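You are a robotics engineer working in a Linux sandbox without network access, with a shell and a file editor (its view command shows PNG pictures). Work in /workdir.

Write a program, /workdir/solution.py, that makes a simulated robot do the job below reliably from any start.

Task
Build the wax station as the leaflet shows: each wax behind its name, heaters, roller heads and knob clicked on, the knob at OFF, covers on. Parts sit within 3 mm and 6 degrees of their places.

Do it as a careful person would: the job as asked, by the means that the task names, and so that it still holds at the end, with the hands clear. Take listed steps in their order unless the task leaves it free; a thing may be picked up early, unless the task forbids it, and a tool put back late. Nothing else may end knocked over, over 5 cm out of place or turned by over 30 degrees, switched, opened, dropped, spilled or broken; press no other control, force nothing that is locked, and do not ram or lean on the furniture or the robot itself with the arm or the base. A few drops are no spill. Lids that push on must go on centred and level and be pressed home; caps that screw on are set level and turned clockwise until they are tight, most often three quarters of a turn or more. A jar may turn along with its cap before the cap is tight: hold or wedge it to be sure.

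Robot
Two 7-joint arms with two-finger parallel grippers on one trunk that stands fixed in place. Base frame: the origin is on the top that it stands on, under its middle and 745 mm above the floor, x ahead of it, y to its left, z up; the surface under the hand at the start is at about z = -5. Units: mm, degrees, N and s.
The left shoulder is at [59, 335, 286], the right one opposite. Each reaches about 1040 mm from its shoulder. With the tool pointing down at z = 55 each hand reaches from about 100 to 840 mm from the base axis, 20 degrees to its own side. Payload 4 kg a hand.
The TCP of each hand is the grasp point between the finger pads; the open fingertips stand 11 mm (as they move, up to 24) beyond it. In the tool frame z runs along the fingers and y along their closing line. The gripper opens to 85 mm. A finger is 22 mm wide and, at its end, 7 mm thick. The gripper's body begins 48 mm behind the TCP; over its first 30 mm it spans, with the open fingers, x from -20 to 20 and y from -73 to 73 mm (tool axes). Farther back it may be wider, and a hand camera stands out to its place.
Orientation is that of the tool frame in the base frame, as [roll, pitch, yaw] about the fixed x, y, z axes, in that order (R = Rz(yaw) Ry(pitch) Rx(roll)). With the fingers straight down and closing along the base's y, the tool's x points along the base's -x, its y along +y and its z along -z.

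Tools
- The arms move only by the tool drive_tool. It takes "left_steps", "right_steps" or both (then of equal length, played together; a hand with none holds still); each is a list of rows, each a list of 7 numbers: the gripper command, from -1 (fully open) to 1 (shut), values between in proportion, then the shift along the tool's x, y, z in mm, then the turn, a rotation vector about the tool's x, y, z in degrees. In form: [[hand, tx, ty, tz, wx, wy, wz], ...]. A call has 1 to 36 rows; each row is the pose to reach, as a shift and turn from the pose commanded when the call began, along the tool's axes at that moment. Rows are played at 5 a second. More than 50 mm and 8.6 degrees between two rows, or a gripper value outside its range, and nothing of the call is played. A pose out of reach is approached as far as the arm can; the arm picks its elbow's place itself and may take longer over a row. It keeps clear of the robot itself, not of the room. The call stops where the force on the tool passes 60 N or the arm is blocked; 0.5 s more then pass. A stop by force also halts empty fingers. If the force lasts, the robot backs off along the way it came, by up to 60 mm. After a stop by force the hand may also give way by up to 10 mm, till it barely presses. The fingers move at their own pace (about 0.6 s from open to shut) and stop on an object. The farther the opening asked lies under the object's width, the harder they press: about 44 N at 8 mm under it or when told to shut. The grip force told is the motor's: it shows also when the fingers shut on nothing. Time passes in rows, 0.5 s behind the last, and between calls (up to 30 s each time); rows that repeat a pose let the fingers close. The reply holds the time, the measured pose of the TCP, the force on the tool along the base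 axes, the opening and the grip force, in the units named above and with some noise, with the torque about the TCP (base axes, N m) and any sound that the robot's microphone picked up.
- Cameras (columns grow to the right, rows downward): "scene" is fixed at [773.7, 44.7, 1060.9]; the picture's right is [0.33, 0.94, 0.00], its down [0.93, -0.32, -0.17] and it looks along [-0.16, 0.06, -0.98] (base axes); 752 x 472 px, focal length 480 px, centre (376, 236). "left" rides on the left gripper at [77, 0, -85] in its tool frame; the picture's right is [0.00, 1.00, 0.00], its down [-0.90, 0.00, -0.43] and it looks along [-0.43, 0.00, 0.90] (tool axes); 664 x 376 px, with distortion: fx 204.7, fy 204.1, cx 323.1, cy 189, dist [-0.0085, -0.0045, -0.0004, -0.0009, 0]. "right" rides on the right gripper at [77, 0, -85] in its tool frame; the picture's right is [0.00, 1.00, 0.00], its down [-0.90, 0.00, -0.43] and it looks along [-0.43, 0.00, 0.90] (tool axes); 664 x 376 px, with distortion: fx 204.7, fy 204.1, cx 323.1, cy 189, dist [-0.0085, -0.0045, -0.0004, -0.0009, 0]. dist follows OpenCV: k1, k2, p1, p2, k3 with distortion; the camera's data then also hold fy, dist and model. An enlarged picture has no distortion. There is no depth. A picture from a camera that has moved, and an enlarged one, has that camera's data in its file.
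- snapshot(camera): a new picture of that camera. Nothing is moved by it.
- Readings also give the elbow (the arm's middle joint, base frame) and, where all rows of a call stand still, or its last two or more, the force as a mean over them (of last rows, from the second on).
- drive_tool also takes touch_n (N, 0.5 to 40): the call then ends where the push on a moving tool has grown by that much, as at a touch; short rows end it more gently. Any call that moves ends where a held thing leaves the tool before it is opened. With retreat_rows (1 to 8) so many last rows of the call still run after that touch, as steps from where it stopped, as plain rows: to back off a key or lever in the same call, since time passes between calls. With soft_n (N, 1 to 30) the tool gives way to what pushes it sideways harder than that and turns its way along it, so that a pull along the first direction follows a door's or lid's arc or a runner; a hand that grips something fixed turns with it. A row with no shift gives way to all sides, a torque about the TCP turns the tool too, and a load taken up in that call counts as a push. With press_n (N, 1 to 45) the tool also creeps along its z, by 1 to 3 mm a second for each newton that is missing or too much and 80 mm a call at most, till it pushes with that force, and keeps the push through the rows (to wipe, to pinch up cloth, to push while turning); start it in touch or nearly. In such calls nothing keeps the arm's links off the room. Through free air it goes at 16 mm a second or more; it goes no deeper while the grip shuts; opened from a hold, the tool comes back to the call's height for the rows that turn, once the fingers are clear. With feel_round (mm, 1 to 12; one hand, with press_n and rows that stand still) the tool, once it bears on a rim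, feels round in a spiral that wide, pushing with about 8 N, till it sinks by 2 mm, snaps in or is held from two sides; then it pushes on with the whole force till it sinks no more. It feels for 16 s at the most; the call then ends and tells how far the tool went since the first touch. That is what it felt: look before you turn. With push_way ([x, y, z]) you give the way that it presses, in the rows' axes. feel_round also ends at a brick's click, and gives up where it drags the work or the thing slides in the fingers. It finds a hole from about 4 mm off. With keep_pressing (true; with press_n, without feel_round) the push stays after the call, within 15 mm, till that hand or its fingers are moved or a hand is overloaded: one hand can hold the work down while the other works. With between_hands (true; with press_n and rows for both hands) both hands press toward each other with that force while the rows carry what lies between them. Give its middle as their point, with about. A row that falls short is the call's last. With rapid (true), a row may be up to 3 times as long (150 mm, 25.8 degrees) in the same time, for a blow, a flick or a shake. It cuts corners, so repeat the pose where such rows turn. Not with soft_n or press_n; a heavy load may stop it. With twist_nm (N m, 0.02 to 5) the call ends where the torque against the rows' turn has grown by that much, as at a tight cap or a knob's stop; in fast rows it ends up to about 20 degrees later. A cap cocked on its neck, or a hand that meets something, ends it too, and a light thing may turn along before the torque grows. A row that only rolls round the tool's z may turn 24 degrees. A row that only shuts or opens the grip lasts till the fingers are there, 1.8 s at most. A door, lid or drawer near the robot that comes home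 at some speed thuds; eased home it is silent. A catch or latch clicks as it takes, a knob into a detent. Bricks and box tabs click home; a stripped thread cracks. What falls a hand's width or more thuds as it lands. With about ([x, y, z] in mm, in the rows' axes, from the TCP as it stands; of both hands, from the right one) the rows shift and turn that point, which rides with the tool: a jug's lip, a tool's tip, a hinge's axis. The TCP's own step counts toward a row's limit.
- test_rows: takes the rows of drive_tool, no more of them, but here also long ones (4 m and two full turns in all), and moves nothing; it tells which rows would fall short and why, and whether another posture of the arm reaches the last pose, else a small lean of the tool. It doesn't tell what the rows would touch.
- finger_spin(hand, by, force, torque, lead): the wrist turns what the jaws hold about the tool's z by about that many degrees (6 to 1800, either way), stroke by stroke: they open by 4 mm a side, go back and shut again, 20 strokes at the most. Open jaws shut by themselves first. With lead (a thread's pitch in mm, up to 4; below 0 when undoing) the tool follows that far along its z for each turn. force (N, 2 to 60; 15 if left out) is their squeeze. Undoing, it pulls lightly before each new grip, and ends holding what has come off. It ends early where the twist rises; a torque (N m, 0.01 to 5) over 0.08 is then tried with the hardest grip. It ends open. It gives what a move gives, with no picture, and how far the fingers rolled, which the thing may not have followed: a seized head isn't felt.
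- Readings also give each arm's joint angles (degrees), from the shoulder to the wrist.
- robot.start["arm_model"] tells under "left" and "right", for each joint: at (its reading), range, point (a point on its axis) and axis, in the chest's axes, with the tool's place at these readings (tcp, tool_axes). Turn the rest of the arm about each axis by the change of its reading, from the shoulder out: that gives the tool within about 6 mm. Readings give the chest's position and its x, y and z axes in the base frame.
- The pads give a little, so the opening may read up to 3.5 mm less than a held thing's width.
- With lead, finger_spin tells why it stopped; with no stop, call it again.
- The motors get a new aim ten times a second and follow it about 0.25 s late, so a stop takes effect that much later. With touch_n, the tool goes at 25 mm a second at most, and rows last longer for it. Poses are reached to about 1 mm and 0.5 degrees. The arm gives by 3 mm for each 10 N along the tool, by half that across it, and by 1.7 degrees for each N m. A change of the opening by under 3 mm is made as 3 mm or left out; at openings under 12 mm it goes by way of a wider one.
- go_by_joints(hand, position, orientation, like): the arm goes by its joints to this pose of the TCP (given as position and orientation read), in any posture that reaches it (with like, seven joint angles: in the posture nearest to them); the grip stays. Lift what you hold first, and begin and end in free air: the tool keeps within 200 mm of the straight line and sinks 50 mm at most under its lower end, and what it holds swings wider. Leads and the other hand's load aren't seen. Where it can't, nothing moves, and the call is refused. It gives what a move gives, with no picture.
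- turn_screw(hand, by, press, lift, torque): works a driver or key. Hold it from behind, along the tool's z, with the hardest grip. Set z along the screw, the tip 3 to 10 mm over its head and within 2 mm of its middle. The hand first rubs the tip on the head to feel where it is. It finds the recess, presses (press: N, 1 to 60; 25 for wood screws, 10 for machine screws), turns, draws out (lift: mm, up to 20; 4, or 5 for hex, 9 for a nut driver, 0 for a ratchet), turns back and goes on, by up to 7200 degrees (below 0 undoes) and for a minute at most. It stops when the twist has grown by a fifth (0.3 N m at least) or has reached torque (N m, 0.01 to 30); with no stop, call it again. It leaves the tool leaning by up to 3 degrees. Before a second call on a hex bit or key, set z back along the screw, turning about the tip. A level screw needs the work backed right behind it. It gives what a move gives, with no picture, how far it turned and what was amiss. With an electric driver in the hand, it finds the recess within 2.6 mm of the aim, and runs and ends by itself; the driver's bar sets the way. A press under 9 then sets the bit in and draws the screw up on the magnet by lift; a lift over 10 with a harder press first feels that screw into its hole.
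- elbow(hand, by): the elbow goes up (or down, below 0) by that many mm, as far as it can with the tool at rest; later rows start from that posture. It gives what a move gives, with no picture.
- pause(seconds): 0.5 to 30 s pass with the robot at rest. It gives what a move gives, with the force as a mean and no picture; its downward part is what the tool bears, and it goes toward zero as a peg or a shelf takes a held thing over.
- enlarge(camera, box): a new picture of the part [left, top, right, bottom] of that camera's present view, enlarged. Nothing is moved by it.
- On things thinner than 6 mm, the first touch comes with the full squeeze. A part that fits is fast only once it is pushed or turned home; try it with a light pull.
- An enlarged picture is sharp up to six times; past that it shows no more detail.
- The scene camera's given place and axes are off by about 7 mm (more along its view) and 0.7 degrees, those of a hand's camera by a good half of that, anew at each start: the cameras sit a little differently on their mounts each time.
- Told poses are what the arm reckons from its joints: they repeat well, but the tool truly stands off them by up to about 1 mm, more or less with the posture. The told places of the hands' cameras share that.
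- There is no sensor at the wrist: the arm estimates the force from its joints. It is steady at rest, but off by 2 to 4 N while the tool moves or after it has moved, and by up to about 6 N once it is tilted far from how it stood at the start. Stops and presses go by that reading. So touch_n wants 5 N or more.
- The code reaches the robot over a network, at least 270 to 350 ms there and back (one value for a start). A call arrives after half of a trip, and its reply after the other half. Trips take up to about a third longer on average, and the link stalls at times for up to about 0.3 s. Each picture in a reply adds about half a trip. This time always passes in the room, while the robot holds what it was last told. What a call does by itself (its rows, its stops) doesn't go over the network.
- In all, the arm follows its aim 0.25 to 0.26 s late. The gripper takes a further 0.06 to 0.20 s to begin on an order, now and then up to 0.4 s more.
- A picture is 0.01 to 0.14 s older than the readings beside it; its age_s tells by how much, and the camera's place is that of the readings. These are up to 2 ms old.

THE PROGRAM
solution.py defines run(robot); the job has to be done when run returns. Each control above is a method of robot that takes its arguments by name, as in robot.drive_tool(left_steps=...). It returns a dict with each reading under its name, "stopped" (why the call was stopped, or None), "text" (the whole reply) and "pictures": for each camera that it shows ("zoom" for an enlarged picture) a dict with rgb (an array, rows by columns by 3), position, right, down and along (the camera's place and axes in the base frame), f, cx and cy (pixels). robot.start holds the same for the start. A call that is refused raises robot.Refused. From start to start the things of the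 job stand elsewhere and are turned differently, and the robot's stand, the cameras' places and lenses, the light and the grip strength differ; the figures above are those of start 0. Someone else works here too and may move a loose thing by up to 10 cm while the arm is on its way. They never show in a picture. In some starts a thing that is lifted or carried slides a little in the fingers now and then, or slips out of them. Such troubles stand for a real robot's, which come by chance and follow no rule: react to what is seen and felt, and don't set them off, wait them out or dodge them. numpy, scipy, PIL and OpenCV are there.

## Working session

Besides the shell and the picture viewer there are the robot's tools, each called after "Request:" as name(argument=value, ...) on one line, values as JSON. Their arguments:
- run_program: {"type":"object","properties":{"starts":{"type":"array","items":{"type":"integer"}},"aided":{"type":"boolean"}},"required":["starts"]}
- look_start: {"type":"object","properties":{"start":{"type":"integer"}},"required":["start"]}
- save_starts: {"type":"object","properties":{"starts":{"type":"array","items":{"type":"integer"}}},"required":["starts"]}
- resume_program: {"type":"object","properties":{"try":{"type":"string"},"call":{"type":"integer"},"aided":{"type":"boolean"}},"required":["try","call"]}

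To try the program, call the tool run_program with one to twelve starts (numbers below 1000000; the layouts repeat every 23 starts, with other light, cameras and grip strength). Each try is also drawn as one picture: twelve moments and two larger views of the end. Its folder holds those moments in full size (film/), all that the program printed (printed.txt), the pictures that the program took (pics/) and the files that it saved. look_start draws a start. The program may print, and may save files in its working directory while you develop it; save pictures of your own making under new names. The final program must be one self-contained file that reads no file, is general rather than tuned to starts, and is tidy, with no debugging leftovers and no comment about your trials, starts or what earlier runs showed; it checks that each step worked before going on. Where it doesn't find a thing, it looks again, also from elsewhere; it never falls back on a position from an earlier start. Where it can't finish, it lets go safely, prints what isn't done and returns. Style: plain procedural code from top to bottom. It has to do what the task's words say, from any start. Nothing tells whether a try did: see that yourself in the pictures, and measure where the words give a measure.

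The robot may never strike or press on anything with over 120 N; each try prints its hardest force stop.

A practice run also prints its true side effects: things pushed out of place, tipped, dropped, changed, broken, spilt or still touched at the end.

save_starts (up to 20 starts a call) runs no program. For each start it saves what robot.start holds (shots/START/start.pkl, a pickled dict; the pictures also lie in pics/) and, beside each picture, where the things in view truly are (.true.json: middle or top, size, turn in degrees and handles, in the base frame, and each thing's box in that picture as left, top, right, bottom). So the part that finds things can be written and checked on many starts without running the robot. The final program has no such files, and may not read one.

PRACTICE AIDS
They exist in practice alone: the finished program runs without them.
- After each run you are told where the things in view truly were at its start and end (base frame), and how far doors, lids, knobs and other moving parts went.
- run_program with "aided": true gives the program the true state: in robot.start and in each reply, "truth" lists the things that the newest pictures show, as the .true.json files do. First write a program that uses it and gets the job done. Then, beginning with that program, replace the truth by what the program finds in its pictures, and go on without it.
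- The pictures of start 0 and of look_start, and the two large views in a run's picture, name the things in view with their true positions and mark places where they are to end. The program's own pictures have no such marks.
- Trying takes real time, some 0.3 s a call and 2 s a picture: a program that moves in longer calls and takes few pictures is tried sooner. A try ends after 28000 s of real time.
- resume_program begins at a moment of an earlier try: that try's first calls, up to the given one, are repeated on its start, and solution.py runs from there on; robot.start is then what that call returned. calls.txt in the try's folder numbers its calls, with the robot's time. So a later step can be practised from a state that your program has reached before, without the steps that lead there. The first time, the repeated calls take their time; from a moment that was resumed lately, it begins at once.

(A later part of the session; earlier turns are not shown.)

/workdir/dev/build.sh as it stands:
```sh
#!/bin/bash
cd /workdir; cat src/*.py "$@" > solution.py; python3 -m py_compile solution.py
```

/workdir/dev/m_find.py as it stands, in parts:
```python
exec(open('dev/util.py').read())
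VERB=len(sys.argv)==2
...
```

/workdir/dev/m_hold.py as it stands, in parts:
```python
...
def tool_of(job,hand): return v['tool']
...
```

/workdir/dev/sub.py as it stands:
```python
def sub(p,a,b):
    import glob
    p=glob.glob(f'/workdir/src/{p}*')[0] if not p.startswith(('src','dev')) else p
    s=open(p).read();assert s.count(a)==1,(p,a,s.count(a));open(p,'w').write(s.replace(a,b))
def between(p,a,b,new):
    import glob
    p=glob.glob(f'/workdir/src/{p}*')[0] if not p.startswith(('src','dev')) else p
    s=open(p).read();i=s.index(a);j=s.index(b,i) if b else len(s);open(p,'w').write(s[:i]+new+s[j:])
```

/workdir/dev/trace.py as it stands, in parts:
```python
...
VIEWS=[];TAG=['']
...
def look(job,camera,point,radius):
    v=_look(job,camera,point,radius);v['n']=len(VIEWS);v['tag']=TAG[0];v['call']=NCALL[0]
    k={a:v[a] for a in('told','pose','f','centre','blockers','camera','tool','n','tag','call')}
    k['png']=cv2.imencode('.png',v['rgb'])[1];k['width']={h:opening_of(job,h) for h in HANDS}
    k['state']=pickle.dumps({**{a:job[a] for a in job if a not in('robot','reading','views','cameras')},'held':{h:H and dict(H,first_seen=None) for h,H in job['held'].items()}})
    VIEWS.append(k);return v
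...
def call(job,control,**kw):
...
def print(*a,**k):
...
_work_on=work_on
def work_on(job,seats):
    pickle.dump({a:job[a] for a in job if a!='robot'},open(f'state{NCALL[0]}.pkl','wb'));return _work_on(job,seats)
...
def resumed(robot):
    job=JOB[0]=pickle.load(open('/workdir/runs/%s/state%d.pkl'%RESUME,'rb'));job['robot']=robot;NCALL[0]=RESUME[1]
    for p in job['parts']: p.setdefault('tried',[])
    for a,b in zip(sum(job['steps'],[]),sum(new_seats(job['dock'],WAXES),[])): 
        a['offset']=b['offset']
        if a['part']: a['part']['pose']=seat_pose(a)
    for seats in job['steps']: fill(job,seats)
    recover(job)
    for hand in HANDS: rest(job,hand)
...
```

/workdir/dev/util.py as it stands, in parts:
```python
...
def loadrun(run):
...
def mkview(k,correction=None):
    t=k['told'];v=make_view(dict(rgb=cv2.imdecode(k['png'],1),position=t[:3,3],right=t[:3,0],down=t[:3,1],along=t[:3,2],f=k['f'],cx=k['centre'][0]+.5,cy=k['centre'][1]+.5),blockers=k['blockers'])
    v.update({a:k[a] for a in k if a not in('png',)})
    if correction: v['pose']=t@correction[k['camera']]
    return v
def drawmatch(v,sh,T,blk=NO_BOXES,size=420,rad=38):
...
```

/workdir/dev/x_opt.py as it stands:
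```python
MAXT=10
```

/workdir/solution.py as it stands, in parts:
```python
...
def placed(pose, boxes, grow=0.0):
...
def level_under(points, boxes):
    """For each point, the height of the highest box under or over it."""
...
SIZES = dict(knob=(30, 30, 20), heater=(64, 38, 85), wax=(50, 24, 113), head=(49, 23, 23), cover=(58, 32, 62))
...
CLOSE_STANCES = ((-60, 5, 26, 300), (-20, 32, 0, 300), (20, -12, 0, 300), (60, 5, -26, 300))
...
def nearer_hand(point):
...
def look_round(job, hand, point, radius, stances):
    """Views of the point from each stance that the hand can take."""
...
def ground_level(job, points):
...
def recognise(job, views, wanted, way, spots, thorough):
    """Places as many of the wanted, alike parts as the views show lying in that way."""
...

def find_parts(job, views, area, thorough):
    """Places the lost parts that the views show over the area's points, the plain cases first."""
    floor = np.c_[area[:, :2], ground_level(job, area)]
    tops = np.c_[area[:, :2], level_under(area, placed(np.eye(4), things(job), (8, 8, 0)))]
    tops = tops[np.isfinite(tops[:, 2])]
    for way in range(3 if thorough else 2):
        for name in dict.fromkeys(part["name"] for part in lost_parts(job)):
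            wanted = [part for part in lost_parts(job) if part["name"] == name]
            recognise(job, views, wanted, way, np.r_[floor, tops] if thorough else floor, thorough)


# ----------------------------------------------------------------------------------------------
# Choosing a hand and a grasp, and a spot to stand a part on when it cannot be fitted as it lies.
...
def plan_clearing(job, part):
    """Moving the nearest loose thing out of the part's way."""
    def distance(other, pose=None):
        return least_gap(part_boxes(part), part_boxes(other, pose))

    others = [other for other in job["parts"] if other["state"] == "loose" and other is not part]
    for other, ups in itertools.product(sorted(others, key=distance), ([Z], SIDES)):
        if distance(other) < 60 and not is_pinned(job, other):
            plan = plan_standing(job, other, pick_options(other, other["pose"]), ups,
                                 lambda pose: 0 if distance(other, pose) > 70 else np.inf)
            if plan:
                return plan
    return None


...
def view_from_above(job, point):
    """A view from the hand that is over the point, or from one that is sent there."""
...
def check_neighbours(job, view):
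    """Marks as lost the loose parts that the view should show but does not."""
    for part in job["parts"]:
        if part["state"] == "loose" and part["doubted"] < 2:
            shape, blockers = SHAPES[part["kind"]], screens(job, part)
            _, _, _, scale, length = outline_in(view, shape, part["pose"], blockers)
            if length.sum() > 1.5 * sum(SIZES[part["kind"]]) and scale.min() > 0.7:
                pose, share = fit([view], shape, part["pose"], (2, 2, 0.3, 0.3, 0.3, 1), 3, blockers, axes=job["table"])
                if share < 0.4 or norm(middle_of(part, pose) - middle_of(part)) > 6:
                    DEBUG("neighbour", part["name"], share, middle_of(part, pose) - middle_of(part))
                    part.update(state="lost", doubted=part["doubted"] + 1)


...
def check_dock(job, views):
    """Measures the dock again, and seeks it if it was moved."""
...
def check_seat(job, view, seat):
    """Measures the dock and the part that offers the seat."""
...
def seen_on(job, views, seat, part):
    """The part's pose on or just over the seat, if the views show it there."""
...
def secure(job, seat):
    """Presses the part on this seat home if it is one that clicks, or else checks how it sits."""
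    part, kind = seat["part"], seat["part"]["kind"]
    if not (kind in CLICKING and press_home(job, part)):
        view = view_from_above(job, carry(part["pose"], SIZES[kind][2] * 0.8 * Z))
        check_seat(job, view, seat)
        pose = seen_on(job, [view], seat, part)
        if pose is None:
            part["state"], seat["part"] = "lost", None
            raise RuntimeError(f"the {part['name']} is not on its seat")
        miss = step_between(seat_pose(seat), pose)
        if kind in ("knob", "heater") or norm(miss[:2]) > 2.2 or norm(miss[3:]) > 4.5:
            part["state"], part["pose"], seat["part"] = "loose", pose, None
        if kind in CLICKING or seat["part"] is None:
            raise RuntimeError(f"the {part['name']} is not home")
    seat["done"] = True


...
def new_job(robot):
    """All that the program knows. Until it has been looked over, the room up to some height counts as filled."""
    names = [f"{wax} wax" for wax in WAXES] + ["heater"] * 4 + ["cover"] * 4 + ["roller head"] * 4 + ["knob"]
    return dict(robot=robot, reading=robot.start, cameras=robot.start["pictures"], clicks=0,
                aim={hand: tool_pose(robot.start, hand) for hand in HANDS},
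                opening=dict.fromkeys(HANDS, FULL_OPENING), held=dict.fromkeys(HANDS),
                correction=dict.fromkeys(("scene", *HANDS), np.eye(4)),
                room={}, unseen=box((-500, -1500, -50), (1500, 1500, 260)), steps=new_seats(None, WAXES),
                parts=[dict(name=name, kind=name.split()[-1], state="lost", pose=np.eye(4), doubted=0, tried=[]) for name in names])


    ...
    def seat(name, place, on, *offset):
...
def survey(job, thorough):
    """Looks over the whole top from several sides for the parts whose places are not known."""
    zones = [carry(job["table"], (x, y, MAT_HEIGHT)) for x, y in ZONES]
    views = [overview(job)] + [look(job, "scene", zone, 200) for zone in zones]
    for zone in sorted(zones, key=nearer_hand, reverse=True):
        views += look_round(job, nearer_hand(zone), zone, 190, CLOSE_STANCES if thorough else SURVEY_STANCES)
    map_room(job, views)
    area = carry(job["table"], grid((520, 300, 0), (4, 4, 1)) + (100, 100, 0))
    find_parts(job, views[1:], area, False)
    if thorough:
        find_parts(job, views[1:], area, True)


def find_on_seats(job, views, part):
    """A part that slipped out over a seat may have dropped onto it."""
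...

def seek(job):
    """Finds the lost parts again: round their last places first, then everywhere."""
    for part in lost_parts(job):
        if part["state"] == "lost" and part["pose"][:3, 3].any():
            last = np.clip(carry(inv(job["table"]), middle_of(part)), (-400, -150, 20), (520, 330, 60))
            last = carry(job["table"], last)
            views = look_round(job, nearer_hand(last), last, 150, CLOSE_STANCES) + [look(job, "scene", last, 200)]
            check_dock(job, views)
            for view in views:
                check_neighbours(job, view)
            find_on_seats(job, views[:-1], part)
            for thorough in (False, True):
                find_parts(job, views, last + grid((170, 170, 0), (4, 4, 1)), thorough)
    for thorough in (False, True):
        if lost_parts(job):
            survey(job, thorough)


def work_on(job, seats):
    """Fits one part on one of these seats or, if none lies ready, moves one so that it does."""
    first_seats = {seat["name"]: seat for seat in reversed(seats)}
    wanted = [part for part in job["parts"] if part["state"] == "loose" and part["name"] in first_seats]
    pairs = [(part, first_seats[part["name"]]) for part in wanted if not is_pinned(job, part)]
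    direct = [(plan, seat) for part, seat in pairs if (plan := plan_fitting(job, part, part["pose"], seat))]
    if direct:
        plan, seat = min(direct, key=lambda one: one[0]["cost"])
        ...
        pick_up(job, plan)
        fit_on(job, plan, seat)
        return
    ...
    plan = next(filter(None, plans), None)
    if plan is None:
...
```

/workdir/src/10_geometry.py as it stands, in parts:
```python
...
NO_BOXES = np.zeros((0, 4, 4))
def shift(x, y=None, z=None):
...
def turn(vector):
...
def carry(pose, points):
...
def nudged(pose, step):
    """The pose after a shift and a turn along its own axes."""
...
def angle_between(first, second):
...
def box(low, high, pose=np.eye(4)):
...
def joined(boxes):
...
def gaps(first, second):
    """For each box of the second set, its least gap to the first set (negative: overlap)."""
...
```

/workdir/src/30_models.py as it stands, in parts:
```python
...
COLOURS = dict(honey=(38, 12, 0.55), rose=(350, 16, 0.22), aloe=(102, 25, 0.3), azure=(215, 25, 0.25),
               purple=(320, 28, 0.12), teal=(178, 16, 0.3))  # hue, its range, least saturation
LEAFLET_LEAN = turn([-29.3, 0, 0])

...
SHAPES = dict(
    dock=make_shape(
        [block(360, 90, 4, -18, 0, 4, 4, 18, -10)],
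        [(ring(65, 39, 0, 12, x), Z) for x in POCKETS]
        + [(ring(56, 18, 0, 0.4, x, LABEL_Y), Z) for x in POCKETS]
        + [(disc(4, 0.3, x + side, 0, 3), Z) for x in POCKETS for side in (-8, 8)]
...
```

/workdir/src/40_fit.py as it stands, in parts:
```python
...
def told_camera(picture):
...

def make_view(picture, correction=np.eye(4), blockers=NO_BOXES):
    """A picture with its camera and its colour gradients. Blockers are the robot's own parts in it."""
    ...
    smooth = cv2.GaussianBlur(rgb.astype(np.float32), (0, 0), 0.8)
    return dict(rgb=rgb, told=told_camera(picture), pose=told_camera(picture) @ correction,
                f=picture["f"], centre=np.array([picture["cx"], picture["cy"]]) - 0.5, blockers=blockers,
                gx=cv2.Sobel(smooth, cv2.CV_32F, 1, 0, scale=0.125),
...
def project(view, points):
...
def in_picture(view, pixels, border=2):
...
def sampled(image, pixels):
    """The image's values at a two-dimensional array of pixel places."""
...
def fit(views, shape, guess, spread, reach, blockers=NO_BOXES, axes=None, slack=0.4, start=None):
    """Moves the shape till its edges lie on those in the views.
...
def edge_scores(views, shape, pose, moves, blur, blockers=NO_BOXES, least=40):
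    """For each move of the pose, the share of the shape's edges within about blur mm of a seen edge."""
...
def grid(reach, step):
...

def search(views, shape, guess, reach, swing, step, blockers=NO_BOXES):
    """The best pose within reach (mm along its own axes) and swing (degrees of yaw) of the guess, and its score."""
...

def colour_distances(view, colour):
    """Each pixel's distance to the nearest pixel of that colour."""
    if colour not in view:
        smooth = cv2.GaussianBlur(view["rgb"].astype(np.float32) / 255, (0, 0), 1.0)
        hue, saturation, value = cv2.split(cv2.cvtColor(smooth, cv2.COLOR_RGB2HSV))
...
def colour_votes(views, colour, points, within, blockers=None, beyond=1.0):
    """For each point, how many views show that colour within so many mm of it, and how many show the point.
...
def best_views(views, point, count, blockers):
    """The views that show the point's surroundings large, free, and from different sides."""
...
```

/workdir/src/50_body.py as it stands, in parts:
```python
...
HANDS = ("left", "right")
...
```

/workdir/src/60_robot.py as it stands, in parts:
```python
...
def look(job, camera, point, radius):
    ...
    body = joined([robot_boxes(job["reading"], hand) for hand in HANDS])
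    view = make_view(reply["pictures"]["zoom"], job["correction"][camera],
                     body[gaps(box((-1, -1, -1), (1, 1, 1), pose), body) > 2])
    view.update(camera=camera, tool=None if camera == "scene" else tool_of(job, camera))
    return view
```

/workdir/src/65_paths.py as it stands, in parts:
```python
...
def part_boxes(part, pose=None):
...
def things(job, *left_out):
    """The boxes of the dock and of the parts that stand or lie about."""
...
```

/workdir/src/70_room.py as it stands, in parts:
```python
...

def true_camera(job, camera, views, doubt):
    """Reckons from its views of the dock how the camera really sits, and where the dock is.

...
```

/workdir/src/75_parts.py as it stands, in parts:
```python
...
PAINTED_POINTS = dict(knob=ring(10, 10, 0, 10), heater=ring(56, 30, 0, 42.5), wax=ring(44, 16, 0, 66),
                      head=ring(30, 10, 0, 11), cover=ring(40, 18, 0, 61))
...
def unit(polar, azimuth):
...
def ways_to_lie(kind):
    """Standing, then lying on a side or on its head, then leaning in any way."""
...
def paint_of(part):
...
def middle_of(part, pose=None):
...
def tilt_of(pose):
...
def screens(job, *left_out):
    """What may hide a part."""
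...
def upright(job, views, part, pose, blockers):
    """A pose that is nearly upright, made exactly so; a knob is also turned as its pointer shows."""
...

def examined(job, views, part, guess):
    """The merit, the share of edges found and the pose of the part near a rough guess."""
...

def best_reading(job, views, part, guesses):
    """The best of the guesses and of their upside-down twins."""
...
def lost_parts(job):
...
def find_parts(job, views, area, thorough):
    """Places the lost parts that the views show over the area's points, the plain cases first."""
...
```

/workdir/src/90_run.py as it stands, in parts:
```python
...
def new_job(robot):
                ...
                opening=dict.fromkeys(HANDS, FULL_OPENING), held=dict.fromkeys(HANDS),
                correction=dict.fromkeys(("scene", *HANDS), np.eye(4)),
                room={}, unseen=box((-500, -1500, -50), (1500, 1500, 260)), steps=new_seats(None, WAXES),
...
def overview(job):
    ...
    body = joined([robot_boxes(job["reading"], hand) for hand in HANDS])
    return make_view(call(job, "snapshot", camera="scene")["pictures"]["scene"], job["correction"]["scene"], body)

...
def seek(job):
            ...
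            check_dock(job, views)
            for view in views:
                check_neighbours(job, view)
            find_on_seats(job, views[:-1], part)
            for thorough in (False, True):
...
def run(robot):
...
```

```bash
cd /workdir && cat > /tmp/e.py <<'EOF'
exec(open('/workdir/dev/sub.py').read())
sub('40','''def make_view(picture, correction=np.eye(4), blockers=NO_BOXES):''','''def make_view(picture, correction, tint, blockers):''')
sub('40','''pose=told_camera(picture) @ correction,
''','''pose=told_camera(picture) @ correction, tint=tint,
''')
sub('40','view["rgb"].astype(np.float32) / 255,','np.float32(view["rgb"] / view["tint"] / 255),')
sub('60','''    view = make_view(reply["pictures"]["zoom"], job["correction"][camera],
                     body[gaps(box((-1, -1, -1), (1, 1, 1), pose), body) > 2])
    view.update(camera=camera, tool=None if camera == "scene" else tool_of(job, camera))
    return view
''','''    return make_view(reply["pictures"]["zoom"], job["correction"][camera], job["tint"][camera],
                     body[gaps(box((-1, -1, -1), (1, 1, 1), pose), body) > 2])
''')
sub('90','''    return make_view(call(job, "snapshot", camera="scene")["pictures"]["scene"], job["correction"]["scene"], body)''','''    picture = call(job, "snapshot", camera="scene")["pictures"]["scene"]
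    return make_view(picture, job["correction"]["scene"], job["tint"]["scene"], body)''')
sub('90','''correction=dict.fromkeys(("scene", *HANDS), np.eye(4)),''','''correction=dict.fromkeys(CAMERAS, np.eye(4)), tint=dict.fromkeys(CAMERAS, np.ones(3)),''')
sub('50','''OTHER = ''','''CAMERAS = ("scene", *HANDS)
OTHER = ''')
sub('70','''    for view in views:
        view["pose"] = view["told"] @ job["correction"][camera]
''','''    job["tint"][camera] = tint_of([view for view, _, _ in seen], dock, job["correction"][camera])
    for view in views:
        view.update(pose=view["told"] @ job["correction"][camera], tint=job["tint"][camera])
''')
sub('70','''def true_camera(''','''def tint_of(views, dock, correction):
    """The colour cast of a camera, as the dock's bare plate shows it."""
    points = carry(dock["pose"], list(itertools.product(range(-150, 150, 10), (-52, 31), [0])))
    colours = []
    for view in views:
        pixels = project(dict(view, pose=view["told"] @ correction), points)[0]
        colours.extend(sampled(view["rgb"], pixels[None])[0][in_picture(view, pixels)] / DOCK_COLOUR + 0.01)
    tints = np.array(colours) / np.mean(colours, axis=1, keepdims=True)
    return np.median(np.r_[tints[np.ptp(tints, axis=1) < 0.3], np.ones((1, 3))], axis=0)


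def true_camera(''')
sub('70','how the camera really sits, and where the dock is.','how the camera really sits and tints, and where the dock is.')
sub('30','''purple=(320, 28, 0.12)''','''purple=(331, 26, 0.12)''')
sub('30','''LEAFLET_LEAN =''','''DOCK_COLOUR = np.array([148, 100, 121])
LEAFLET_LEAN =''')
sub('dev/trace.py',"v['n']=len(VIEWS);","v.update(camera=camera,tool=None if camera=='scene' else tool_of(job,camera));v['n']=len(VIEWS);")
sub('dev/trace.py',"'blockers','camera'","'blockers','tint','camera'")
sub('dev/trace.py',"    for p in job['parts']: p.setdefault('tried',[])","    job.setdefault('tint',dict.fromkeys(CAMERAS,np.ones(3)))\n    for p in job['parts']:\n        p.setdefault('tried',[]);p.setdefault('sought',0);p.setdefault('share',1)")
sub('dev/util.py',",blockers=k['blockers'])",",np.eye(4),np.ones(3),k['blockers'])")
EOF
python3 /tmp/e.py; cat dev/m_find.py; ls shots/10 shots/10/pics; head -c 600 shots/10/pics/*scene*.true.json
```

```text
exec(open('dev/util.py').read())
VERB=len(sys.argv)==2
def DEBUG(n,u,m,t,a,b):
    if VERB: print('   ',n,u,m.round(),round(t),np.round(a,2),np.round(b,2),round(time.time()-t0,1))
    SH.append((n,round(b,2)))
ims=[]
for r in sys.argv[1:]:
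    L=loadrun('0*_start'+r if r.isdigit() else r);job=L['job'];job['room']={};SH=[]
    V=[mkview(k,job['correction']) for k in L['views'] if k['tag']!='true']
    ov=make_view(job['overview'],job['correction']['scene'])
    t0=time.time();map_room(job,[ov]+V);t1=time.time()-t0
    names=[w+' wax' for w in WAXES]+['heater']*4+['cover']*4+['roller head']*4+['knob']
    job['parts']+=[dict(name=n,kind=n.split()[-1],state='lost',pose=np.eye(4),doubted=0) for n in names]
    find_parts(job,V,carry(job['table'],grid((520,300,0),(4,4,1))+(100,100,0)),False)
    print(r,'room',round(t1,1),'all',round(time.time()-t0,1),'lost',[p['name'] for p in lost_parts(job)],' '.join(f'{n[:4]}{s:.2f}' for n,s in SH if s>.35))
    job['unseen']=NO_BOXES;job['steps']=new_seats(job['dock'],WAXES);job.pop('overview',0);job['dock'].update(name='dock',kind='dock',state='set');pickle.dump(job,open(f'dev/states/s{r}.pkl','wb'))
    i=int(r.split('start')[-1])%23
    for t in json.load(open(f'shots/{i}/pics/000_scene.true.json'))['things']:
        c=[middle_of(p)-t['centre'] for p in job['parts'] if p['state']=='loose' and p['name'] in t['name']]
        e=min(c,key=norm) if c else np.full(3,99)
        if norm(e)>2.5: print('  off',t['name'],t['centre'],e)
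    ims.append(draw(ov,[(SHAPES[p['kind']],p['pose']) for p in job['parts'] if p['state']!='lost']));drawboxes(ims[-1],ov,joined([job['room'][n] for n in('tray','leaflet','mat','cloth')]),(0,0,255))
mont(ims,'pics/a.png',2 if len(ims)<5 else 3,1 if len(ims)<5 else .85)
shots/10:
pics
start.pkl

shots/10/pics:
000_left.json
000_left.png
000_left.true.json
000_right.json
000_right.png
000_right.true.json
000_scene.json
000_scene.png
000_scene.true.json
{"time_s": 0.0, "things": [{"name": "honey wax cartridge", "centre": [285.0, 265.0, 5.0], "size": [50.0, 24.0, 113.0], "yaw": -85.0, "tilt": 90, "foot_top_z": [-7.0, 17.0], "box": [301, 89, 348, 124]}, {"name": "roller cover", "centre": [586.0, 286.0, 32.0], "size": [58.0, 32.0, 62.0], "yaw": 95.0, "tilt": 0, "foot_top_z": [1.0, 63.0], "box": [413, 148, 439, 181]}, {"name": "rose wax cartridge", "centre": [442.0, 484.0, 49.0], "size": [50.0, 24.0, 113.0], "yaw": -51.0, "tilt": 0, "foot_top_z": [-7.0, 106.0], "box": [421, 44, 435, 85]}, {"name": "roller cover", "centre": [578.0, 378.0, 32.0], "
```

```bash
cd /workdir && cat > dev/m_find.py <<'EOF'
# usage: m_find.py run... (verbose if one): repeats the first survey offline
exec(open('/workdir/dev/util.py').read())
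VERB=len(sys.argv)==2
def DEBUG(n,u,m,t,a,b):
    if VERB: print('   ',n,u,m.round(),round(t),np.round(a,2),np.round(b,2),round(time.time()-t0,1))
    SH.append((n,round(b,2),m))
def setup(r):
    L=loadrun(r);i=next(i for i,k in enumerate(L['views']) if any(p['state']=='loose' for p in pickle.loads(k['state'])['parts']))
    job=pickle.loads(L['views'][i]['state']);s=next(i for i,k in enumerate(L['views']) if k['camera']=='scene')
    V=[mkview(k,job['correction']) for k in L['views'][:i]]
    tint={c:tint_of([v for v in V[:s+1] if v['camera']==c],job['dock'],job['correction'][c]) for c in CAMERAS}
    for v in V: v['tint']=tint[v['camera']]
    for p in job['parts']:
        if p['kind']!='dock': p.update(state='lost',pose=np.eye(4))
    return job,V[s+1:],json.load(open(f'shots/{int(r.split("start")[-1])%23 or 23}/pics/000_scene.true.json'))['things']
if __name__=='__main__' and 'LIB' not in globals():
  for r in sys.argv[1:]:
    r=r.split('/')[-1];job,V,T=setup(r);SH=[];t0=time.time()
    find_parts(job,V,carry(job['table'],grid((520,300,0),(4,4,1))+(100,100,0)),False)
    true=lambda n,m:any(n in t['name'] and norm(m-t['centre'])<5 for t in T) or n=='knob'
    print(r,round(time.time()-t0),'s lost',[p['name'] for p in lost_parts(job)],'weak',' '.join(f'{n[:4]}{s:.2f}' for n,s,m in SH if true(n,m) and .3<s<.68),'false',' '.join(f'{n[:4]}{s:.2f}' for n,s,m in SH if not true(n,m) and s>.35))
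    for t in T:
        c=[middle_of(p)-t['centre'] for p in job['parts'] if p['state']=='loose' and p['name'] in t['name']]
        e=min(c,key=norm) if c else np.full(3,99)
        if norm(e)>2.5: print('  off',t['name'],t['centre'],e)
EOF
ls -d runs/015* runs/017* runs/021* | xargs -P2 -n7 python3 dev/m_find.py
```

```text
021_start10 13 s lost [] weak  false 
021_start12 16 s lost [] weak  false 
021_start15 11 s lost [] weak  false 
021_start3 9 s lost [] weak  false 
021_start43 11 s lost [] weak roll0.67 roll0.61 roll0.64 roll0.65 false 
  off roller cover [650.0, 40.0, 32.0] [0.81 0.43 3.29]
  off roller cover [645.0, 132.0, 32.0] [0.27 0.03 3.55]
  off aloe wax cartridge [430.0, 91.0, 58.0] [ 0.42 -0.3   2.79]
  off roller cover [580.0, 128.0, 32.0] [0.24 0.27 3.94]
  off cartridge heater [546.0, -457.0, 44.0] [ 0.5 -0.3  3. ]
  off roller head [681.0, -449.0, 13.0] [ 0.15 -0.17  3.28]
  off cartridge heater [552.0, -549.0, 44.0] [ 0.07 -0.03  2.89]
  off roller head [687.0, -541.0, 13.0] [-0.25  0.29  3.07]
  off cartridge heater [481.0, -442.0, 20.0] [-0.    0.13  4.25]
  off roller head [616.0, -453.0, 13.0] [0.3  0.05 2.84]
  off cartridge heater [477.0, -554.0, 44.0] [0.18 0.49 2.7 ]
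  off roller head [622.0, -545.0, 13.0] [-0.12  0.36  2.84]
021_start8 14 s lost ['roller head'] weak cove0.66 roll0.64 false roll0.36
  off roller head [556.0, -329.0, 18.0] [-64.7    7.09  -0.86]
015_start17 16 s lost [] weak roll0.65 false 
  off honey wax cartridge [273.0, 302.0, 18.0] [ 1.85 -1.83 -1.39]
015_start22 13 s lost [] weak  false heat0.42
015_start6 15 s lost [] weak  false 
017_start20 14 s lost [] weak  false 
017_start21 15 s lost [] weak  false 
017_start7 14 s lost [] weak roll0.65 roll0.63 false 
017_start9 11 s lost [] weak  false 
```

```bash
cd /workdir && python3 dev/m_find.py 021_start8 | grep roller; cat > /tmp/a.py <<'EOF'
LIB=1;exec(open('/workdir/dev/m_find.py').read());VERB=False;SH=[]
rows=[]
for r,c in (('021_start8',(556,-329,18)),('021_start10',(563,-208,12)),('021_start43',(687,-541,17))):
    job,V,T=setup(r)
    find_parts(job,V,carry(job['table'],grid((520,300,0),(4,4,1))+(100,100,0)),False)
    t=min(T,key=lambda t:norm(np.subtract(t['centre'],c)));H=[p for p in job['parts'] if p['kind']=='head']
    p=min(H,key=lambda p:0 if p['state']=='lost' else norm(middle_of(p)-c));p['state']='lost'
    g=shift(np.subtract(c,(0,0,11.5)))@turn(t['yaw']*Z);m,s,pose=examined(job,V,p,g);print(r,m,s,middle_of(p,pose))
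    B=screens(job,p);near=best_views(V,middle_of(p,g),5,B)
    rng=np.random.default_rng(0);print(np.array([examined(job,V,p,nudged(g,rng.uniform(-1,1,6)*(3,3,0,0,0,8)))[1] for _ in range(12)]))
    ims=[drawmatch(v,SHAPES['head'],pose,B,260) for v in near];rows.append(np.hstack(ims+[ims[0]*0]*(5-len(ims))))
cv2.imwrite('pics/c.png',np.vstack(rows))
EOF
python3 /tmp/a.py
```

```text
    roller head 0 [ 481. -413.   17.] 0 0.98 0.74 7.8
    roller head 0 [ 491. -322.   17.] 0 0.98 0.74 8.3
    roller head 0 [ 545. -421.   17.] 0 0.88 0.64 8.9
    roller head 0 [511. 431.  12.] 0 0.56 0.36 8.9
    roller head 0 [273. 279.   6.] 176 0.45 0.34 9.0
    roller head 0 [ 560. -330.   18.] 0 0.54 0.3 9.1
    roller head 1 [ 559. -330.   11.] 133 0.0 0.0 13.9
    roller head 1 [ 551. -329.   14.] 83 0.0 0.0 14.0
    roller head 1 [ 553. -329.   14.] 127 0.0 0.0 14.0
    roller head 1 [ 563. -330.   13.] 94 0.0 0.0 14.1
    roller head 1 [500. 232.  17.] 91 0.0 0.0 14.1
    roller head 1 [494. 267.  22.] 90 0.0 0.0 14.2
021_start8 14 s lost ['roller head'] weak cove0.66 roll0.64 false roll0.36
  off roller head [556.0, -329.0, 18.0] [-64.7    7.09  -0.86]
021_start8 0.9374821639412727 0.6974821639412727 [ 555.8  -329.34   17.25]
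[0.7  0.7  0.7  0.7  0.7  0.7  0.7  0.69 0.7  0.7  0.7  0.7 ]
021_start10 1.014731644793854 0.7747316447938539 [ 563.07 -207.19   12.06]
[0.78 0.77 0.77 0.77 0.77 0.77 0.77 0.77 0.77 0.77 0.77 0.77]
021_start43 0.8116208102214627 0.6116208102214626 [ 686.74 -540.71   16.07]
[0.61 0.61 0.61 0.61 0.61 0.61 0.61 0.61 0.61 0.61 0.61 0.61]
```

View /workdir/pics/c.png

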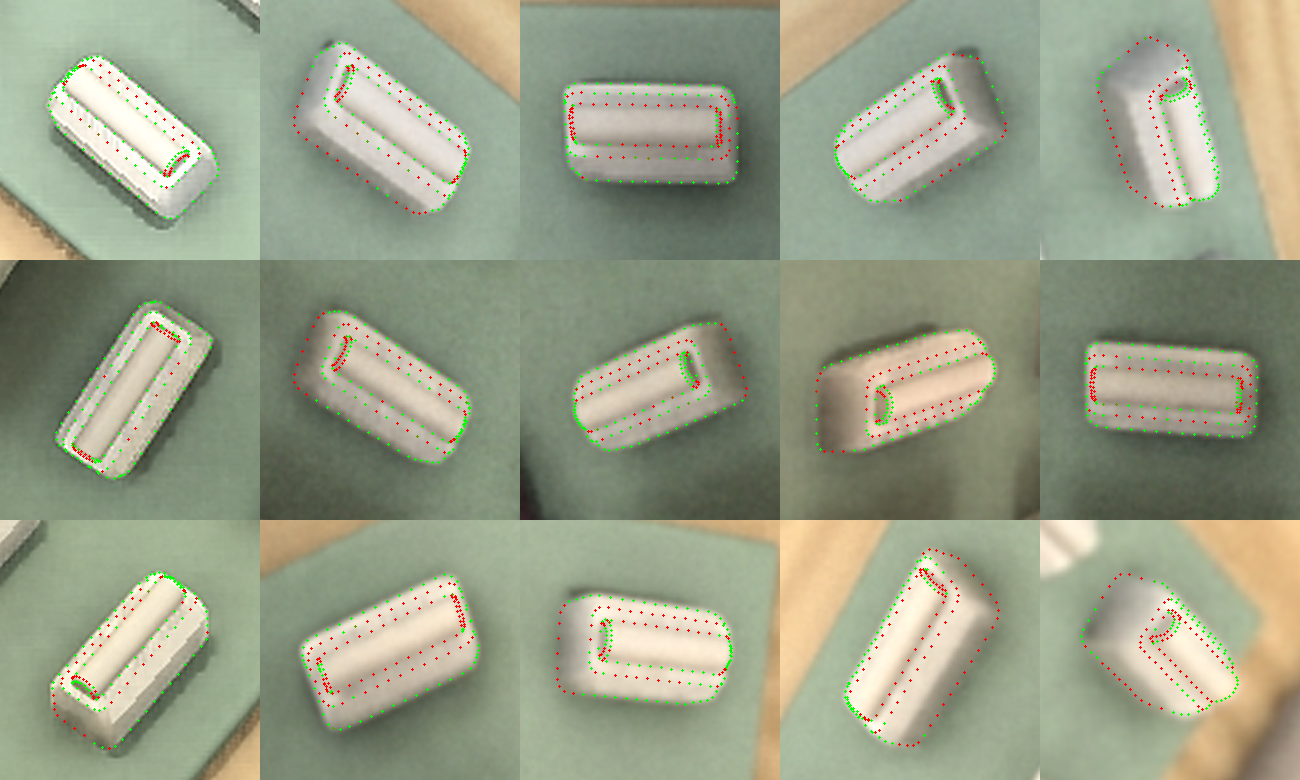

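```bash
cd /workdir && cat > /tmp/e.py <<'EOF'
exec(open('/workdir/dev/sub.py').read())
between('40','def search(','def colour_distances','''def search(views, shape, guess, reach, swing, step, blockers=NO_BOXES, axes=None):
    """The best pose within reach (mm) and swing (degrees of yaw) of the guess, and its score.

    They count along the given axes, or else along the guess's own.
    """
    axes = guess if axes is None else axes
    moves = grid(reach, (step, step, 2 * step)) @ axes[:3, :3].T
    notch = np.degrees(step / norm(carry(inv(axes) @ guess, shape["edges"][0])[:, :2], axis=1).max())
    best = guess, -1.0
    for yaw in grid([swing], [notch])[:, 0]:
        pose = axes @ turn(yaw * Z) @ inv(axes) @ guess
        scores = edge_scores(views, shape, pose, moves, 0.7 * step, blockers)
        if scores.max() > best[1]:
            best = shift(moves[scores.argmax()]) @ pose, scores.max()
    return best


''')
between('75','def examined(','def best_reading','''def is_supported(job, part, pose):
    """Whether the part could stay so: it cuts into nothing, and rests on one thing or leans on two."""
    clearances = gaps(part_boxes(part, pose), joined([things(job, part), *job["room"].values()]))
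    up = pose[2, :3]
    up = unit(tilt_of(pose), 90) if part["kind"] == "knob" else np.r_[np.abs(up[:2]), up[2]]
    resting = any(angle_between(up, one) < 10 for way in ways_to_lie(part["kind"])[:2] for one in way)
    return clearances.min() > -4.5 and (clearances < 5).sum() >= (1 if resting else 2)


def examined(job, views, part, guess):
    """The merit, the share of edges found and the pose of the part near a rough guess."""
    kind, shape, blockers = part["kind"], SHAPES[part["kind"]], screens(job, part)
    near = best_views(views, middle_of(part, guess), 5, blockers)
    if len(near) < 2:
        return 0.0, 0.0, guess
    guess = search(near, shape, guess, (6, 6, 0), 7, 1.5, blockers, shift(middle_of(part, guess)))[0]
    pose, share = max((fit(near, shape, guess, (2 * reach,) * 3 + (1.6 * reach,) * 3, reach, blockers) for reach in (2, 5)),
                      key=lambda reading: reading[1])
    if tilt_of(pose) < 6 or tilt_of(guess) < 1:
        level_pose, level_share = upright(job, near, part, pose, blockers)
        if level_share > share - 0.12:
            pose, share = level_pose, level_share
    if not is_supported(job, part, pose):
        return 0.0, 0.0, pose
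    votes, voters = colour_votes(near, paint_of(part), carry(pose, PAINTED_POINTS[kind]), 1, blockers)
    painted = votes.sum() / max(voters.sum(), 1)
    return share + 0.2 * painted + 0.04 * (tilt_of(pose) < 1), share * min(1, 0.5 + painted), pose


''')
EOF
python3 /tmp/e.py; sed -i 's/if norm(e)>2.5: print/if norm(e[:2])>2.5 or abs(e[2])>6: print/' dev/m_find.py; ls -d runs/015* runs/017* runs/021* | xargs -P2 -n7 python3 dev/m_find.py
```

```text
021_start10 17 s lost [] weak  false 
021_start12 20 s lost [] weak  false 
021_start15 15 s lost [] weak  false 
021_start3 13 s lost [] weak  false 
021_start43 14 s lost [] weak roll0.67 roll0.61 roll0.64 roll0.65 false 
021_start8 16 s lost [] weak cove0.67 roll0.65 false roll0.37
015_start17 21 s lost [] weak roll0.65 false 
  off honey wax cartridge [273.0, 302.0, 18.0] [ 1.84 -1.83 -1.41]
015_start22 16 s lost [] weak  false heat0.40
015_start6 18 s lost [] weak  false 
017_start20 18 s lost [] weak  false 
017_start21 20 s lost [] weak  false heat0.36
017_start7 18 s lost [] weak roll0.65 roll0.63 false 
017_start9 15 s lost [] weak  false 
```

```bash
cd /workdir && cat > /tmp/e.py <<'EOF'
exec(open('/workdir/dev/sub.py').read())
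between('75','def find_parts',None,'''def find_parts(job, views, area, thorough):
    """Places the lost parts that the views show over the area's points: large ones first, plain cases first."""
    floor = np.c_[area[:, :2], ground_level(job, area)]
    tops = np.c_[area[:, :2], level_under(area, placed(np.eye(4), things(job), (8, 8, 0)))]
    tops = tops[np.isfinite(tops[:, 2])]
    for kinds, way in itertools.product((("wax", "heater", "cover"), ("head", "knob")), range(3 if thorough else 2)):
        for name in dict.fromkeys(part["name"] for part in lost_parts(job) if part["kind"] in kinds):
            wanted = [part for part in lost_parts(job) if part["name"] == name]
            recognise(job, views, wanted, way, np.r_[floor, tops] if thorough else floor, thorough)


''')
between('90','def seek(','def work_on','''def seek_nearby(job, part):
    last = np.clip(carry(inv(job["table"]), middle_of(part)), (-400, -150, 20), (520, 330, 60))
    last = carry(job["table"], last)
    views = look_round(job, nearer_hand(last), last, 150, CLOSE_STANCES) + [look(job, "scene", last, 200)]
    check_dock(job, views)
    for view in views:
        check_neighbours(job, view)
    find_on_seats(job, views[:-1], part)
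    for thorough in (False, True):
        find_parts(job, views, last + grid((170, 170, 0), (4, 4, 1)), thorough)


def seek(job, seats):
    """Finds the lost parts again: round their last places, then everywhere, then along with all loose parts.

    A part that was sought in vain is left till one of these seats needs it.
    """
    lacking = {seat["name"] for seat in seats} - {part["name"] for part in loose_parts(job)}

    def wanted(part):
        return part["state"] == "lost" and part["missed"] < (3 if part["name"] in lacking else 1)

    for part in lost_parts(job):
        if wanted(part) and part["pose"][:3, 3].any():
            seek_nearby(job, part)
    if any(map(wanted, job["parts"])):
        survey(job, False)
    if missed := list(filter(wanted, job["parts"])):
        for part in loose_parts(job):
            part["state"] = "doubtful"
        survey(job, True)
        for part in missed:
            part["missed"] += part["state"] == "lost"


''')
sub('90','seek(job)\n','seek(job, undone)\n')
sub('90','doubted=0, tried=[])','doubted=0, missed=0, tried=[])')
sub('75','''def find_parts''','''def loose_parts(job):
    return [part for part in job["parts"] if part["state"] == "loose"]


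def find_parts''')
sub('90','''        for part in loose_parts(job):
            part["state"] = "doubtful"
''','')
sub('90','''    """Looks over the whole top from several sides for the parts whose places are not known."""''','''    """Looks over the whole top from several sides for the lost parts; if thorough, for the loose ones too."""''')
sub('90','''    find_parts(job, views[1:], area, False)
    if thorough:''','''    for part in loose_parts(job) if thorough else []:
        part["state"] = "lost"
    find_parts(job, views[1:], area, False)
    if thorough:''')
sub('90','''wanted = [part for part in job["parts"] if part["state"] == "loose" and part["name"] in first_seats]''','''wanted = [part for part in loose_parts(job) if part["name"] in first_seats]''')
sub('80','''[other for other in job["parts"] if other["state"] == "loose" and other is not part]''','''[other for other in loose_parts(job) if other is not part]''')
sub('85','''    for part in job["parts"]:
        if part["state"] == "loose" and part["doubted"] < 2:''','''    for part in loose_parts(job):
        if part["doubted"] < 2:''')
sub('85','''        view = view_from_above(job, carry(part["pose"], SIZES[kind][2] * 0.8 * Z))
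        check_seat(job, view, seat)
        pose = seen_on(job, [view], seat, part)
''','''        top = carry(part["pose"], SIZES[kind][2] * 0.8 * Z)
        view = view_from_above(job, top)
        check_seat(job, view, seat)
        pose = seen_on(job, [view], seat, part)
        if pose is None:
            pose = seen_on(job, look_round(job, nearer_hand(top), top, 90, CLOSE_STANCES), seat, part)
''')
sub('dev/trace.py',"p.setdefault('sought',0);p.setdefault('share',1)","p.setdefault('missed',0)")
EOF
python3 /tmp/e.py; dev/build.sh dev/trace.py dev/x_opt.py; python3 -m pyflakes solution.py 2>&1 | head; python3 dev/m_find.py 021_start10 021_start8
```

```text
python3.13: No module named pyflakes
021_start10 16 s lost [] weak  false 
021_start8 16 s lost [] weak cove0.67 roll0.65 false 
```

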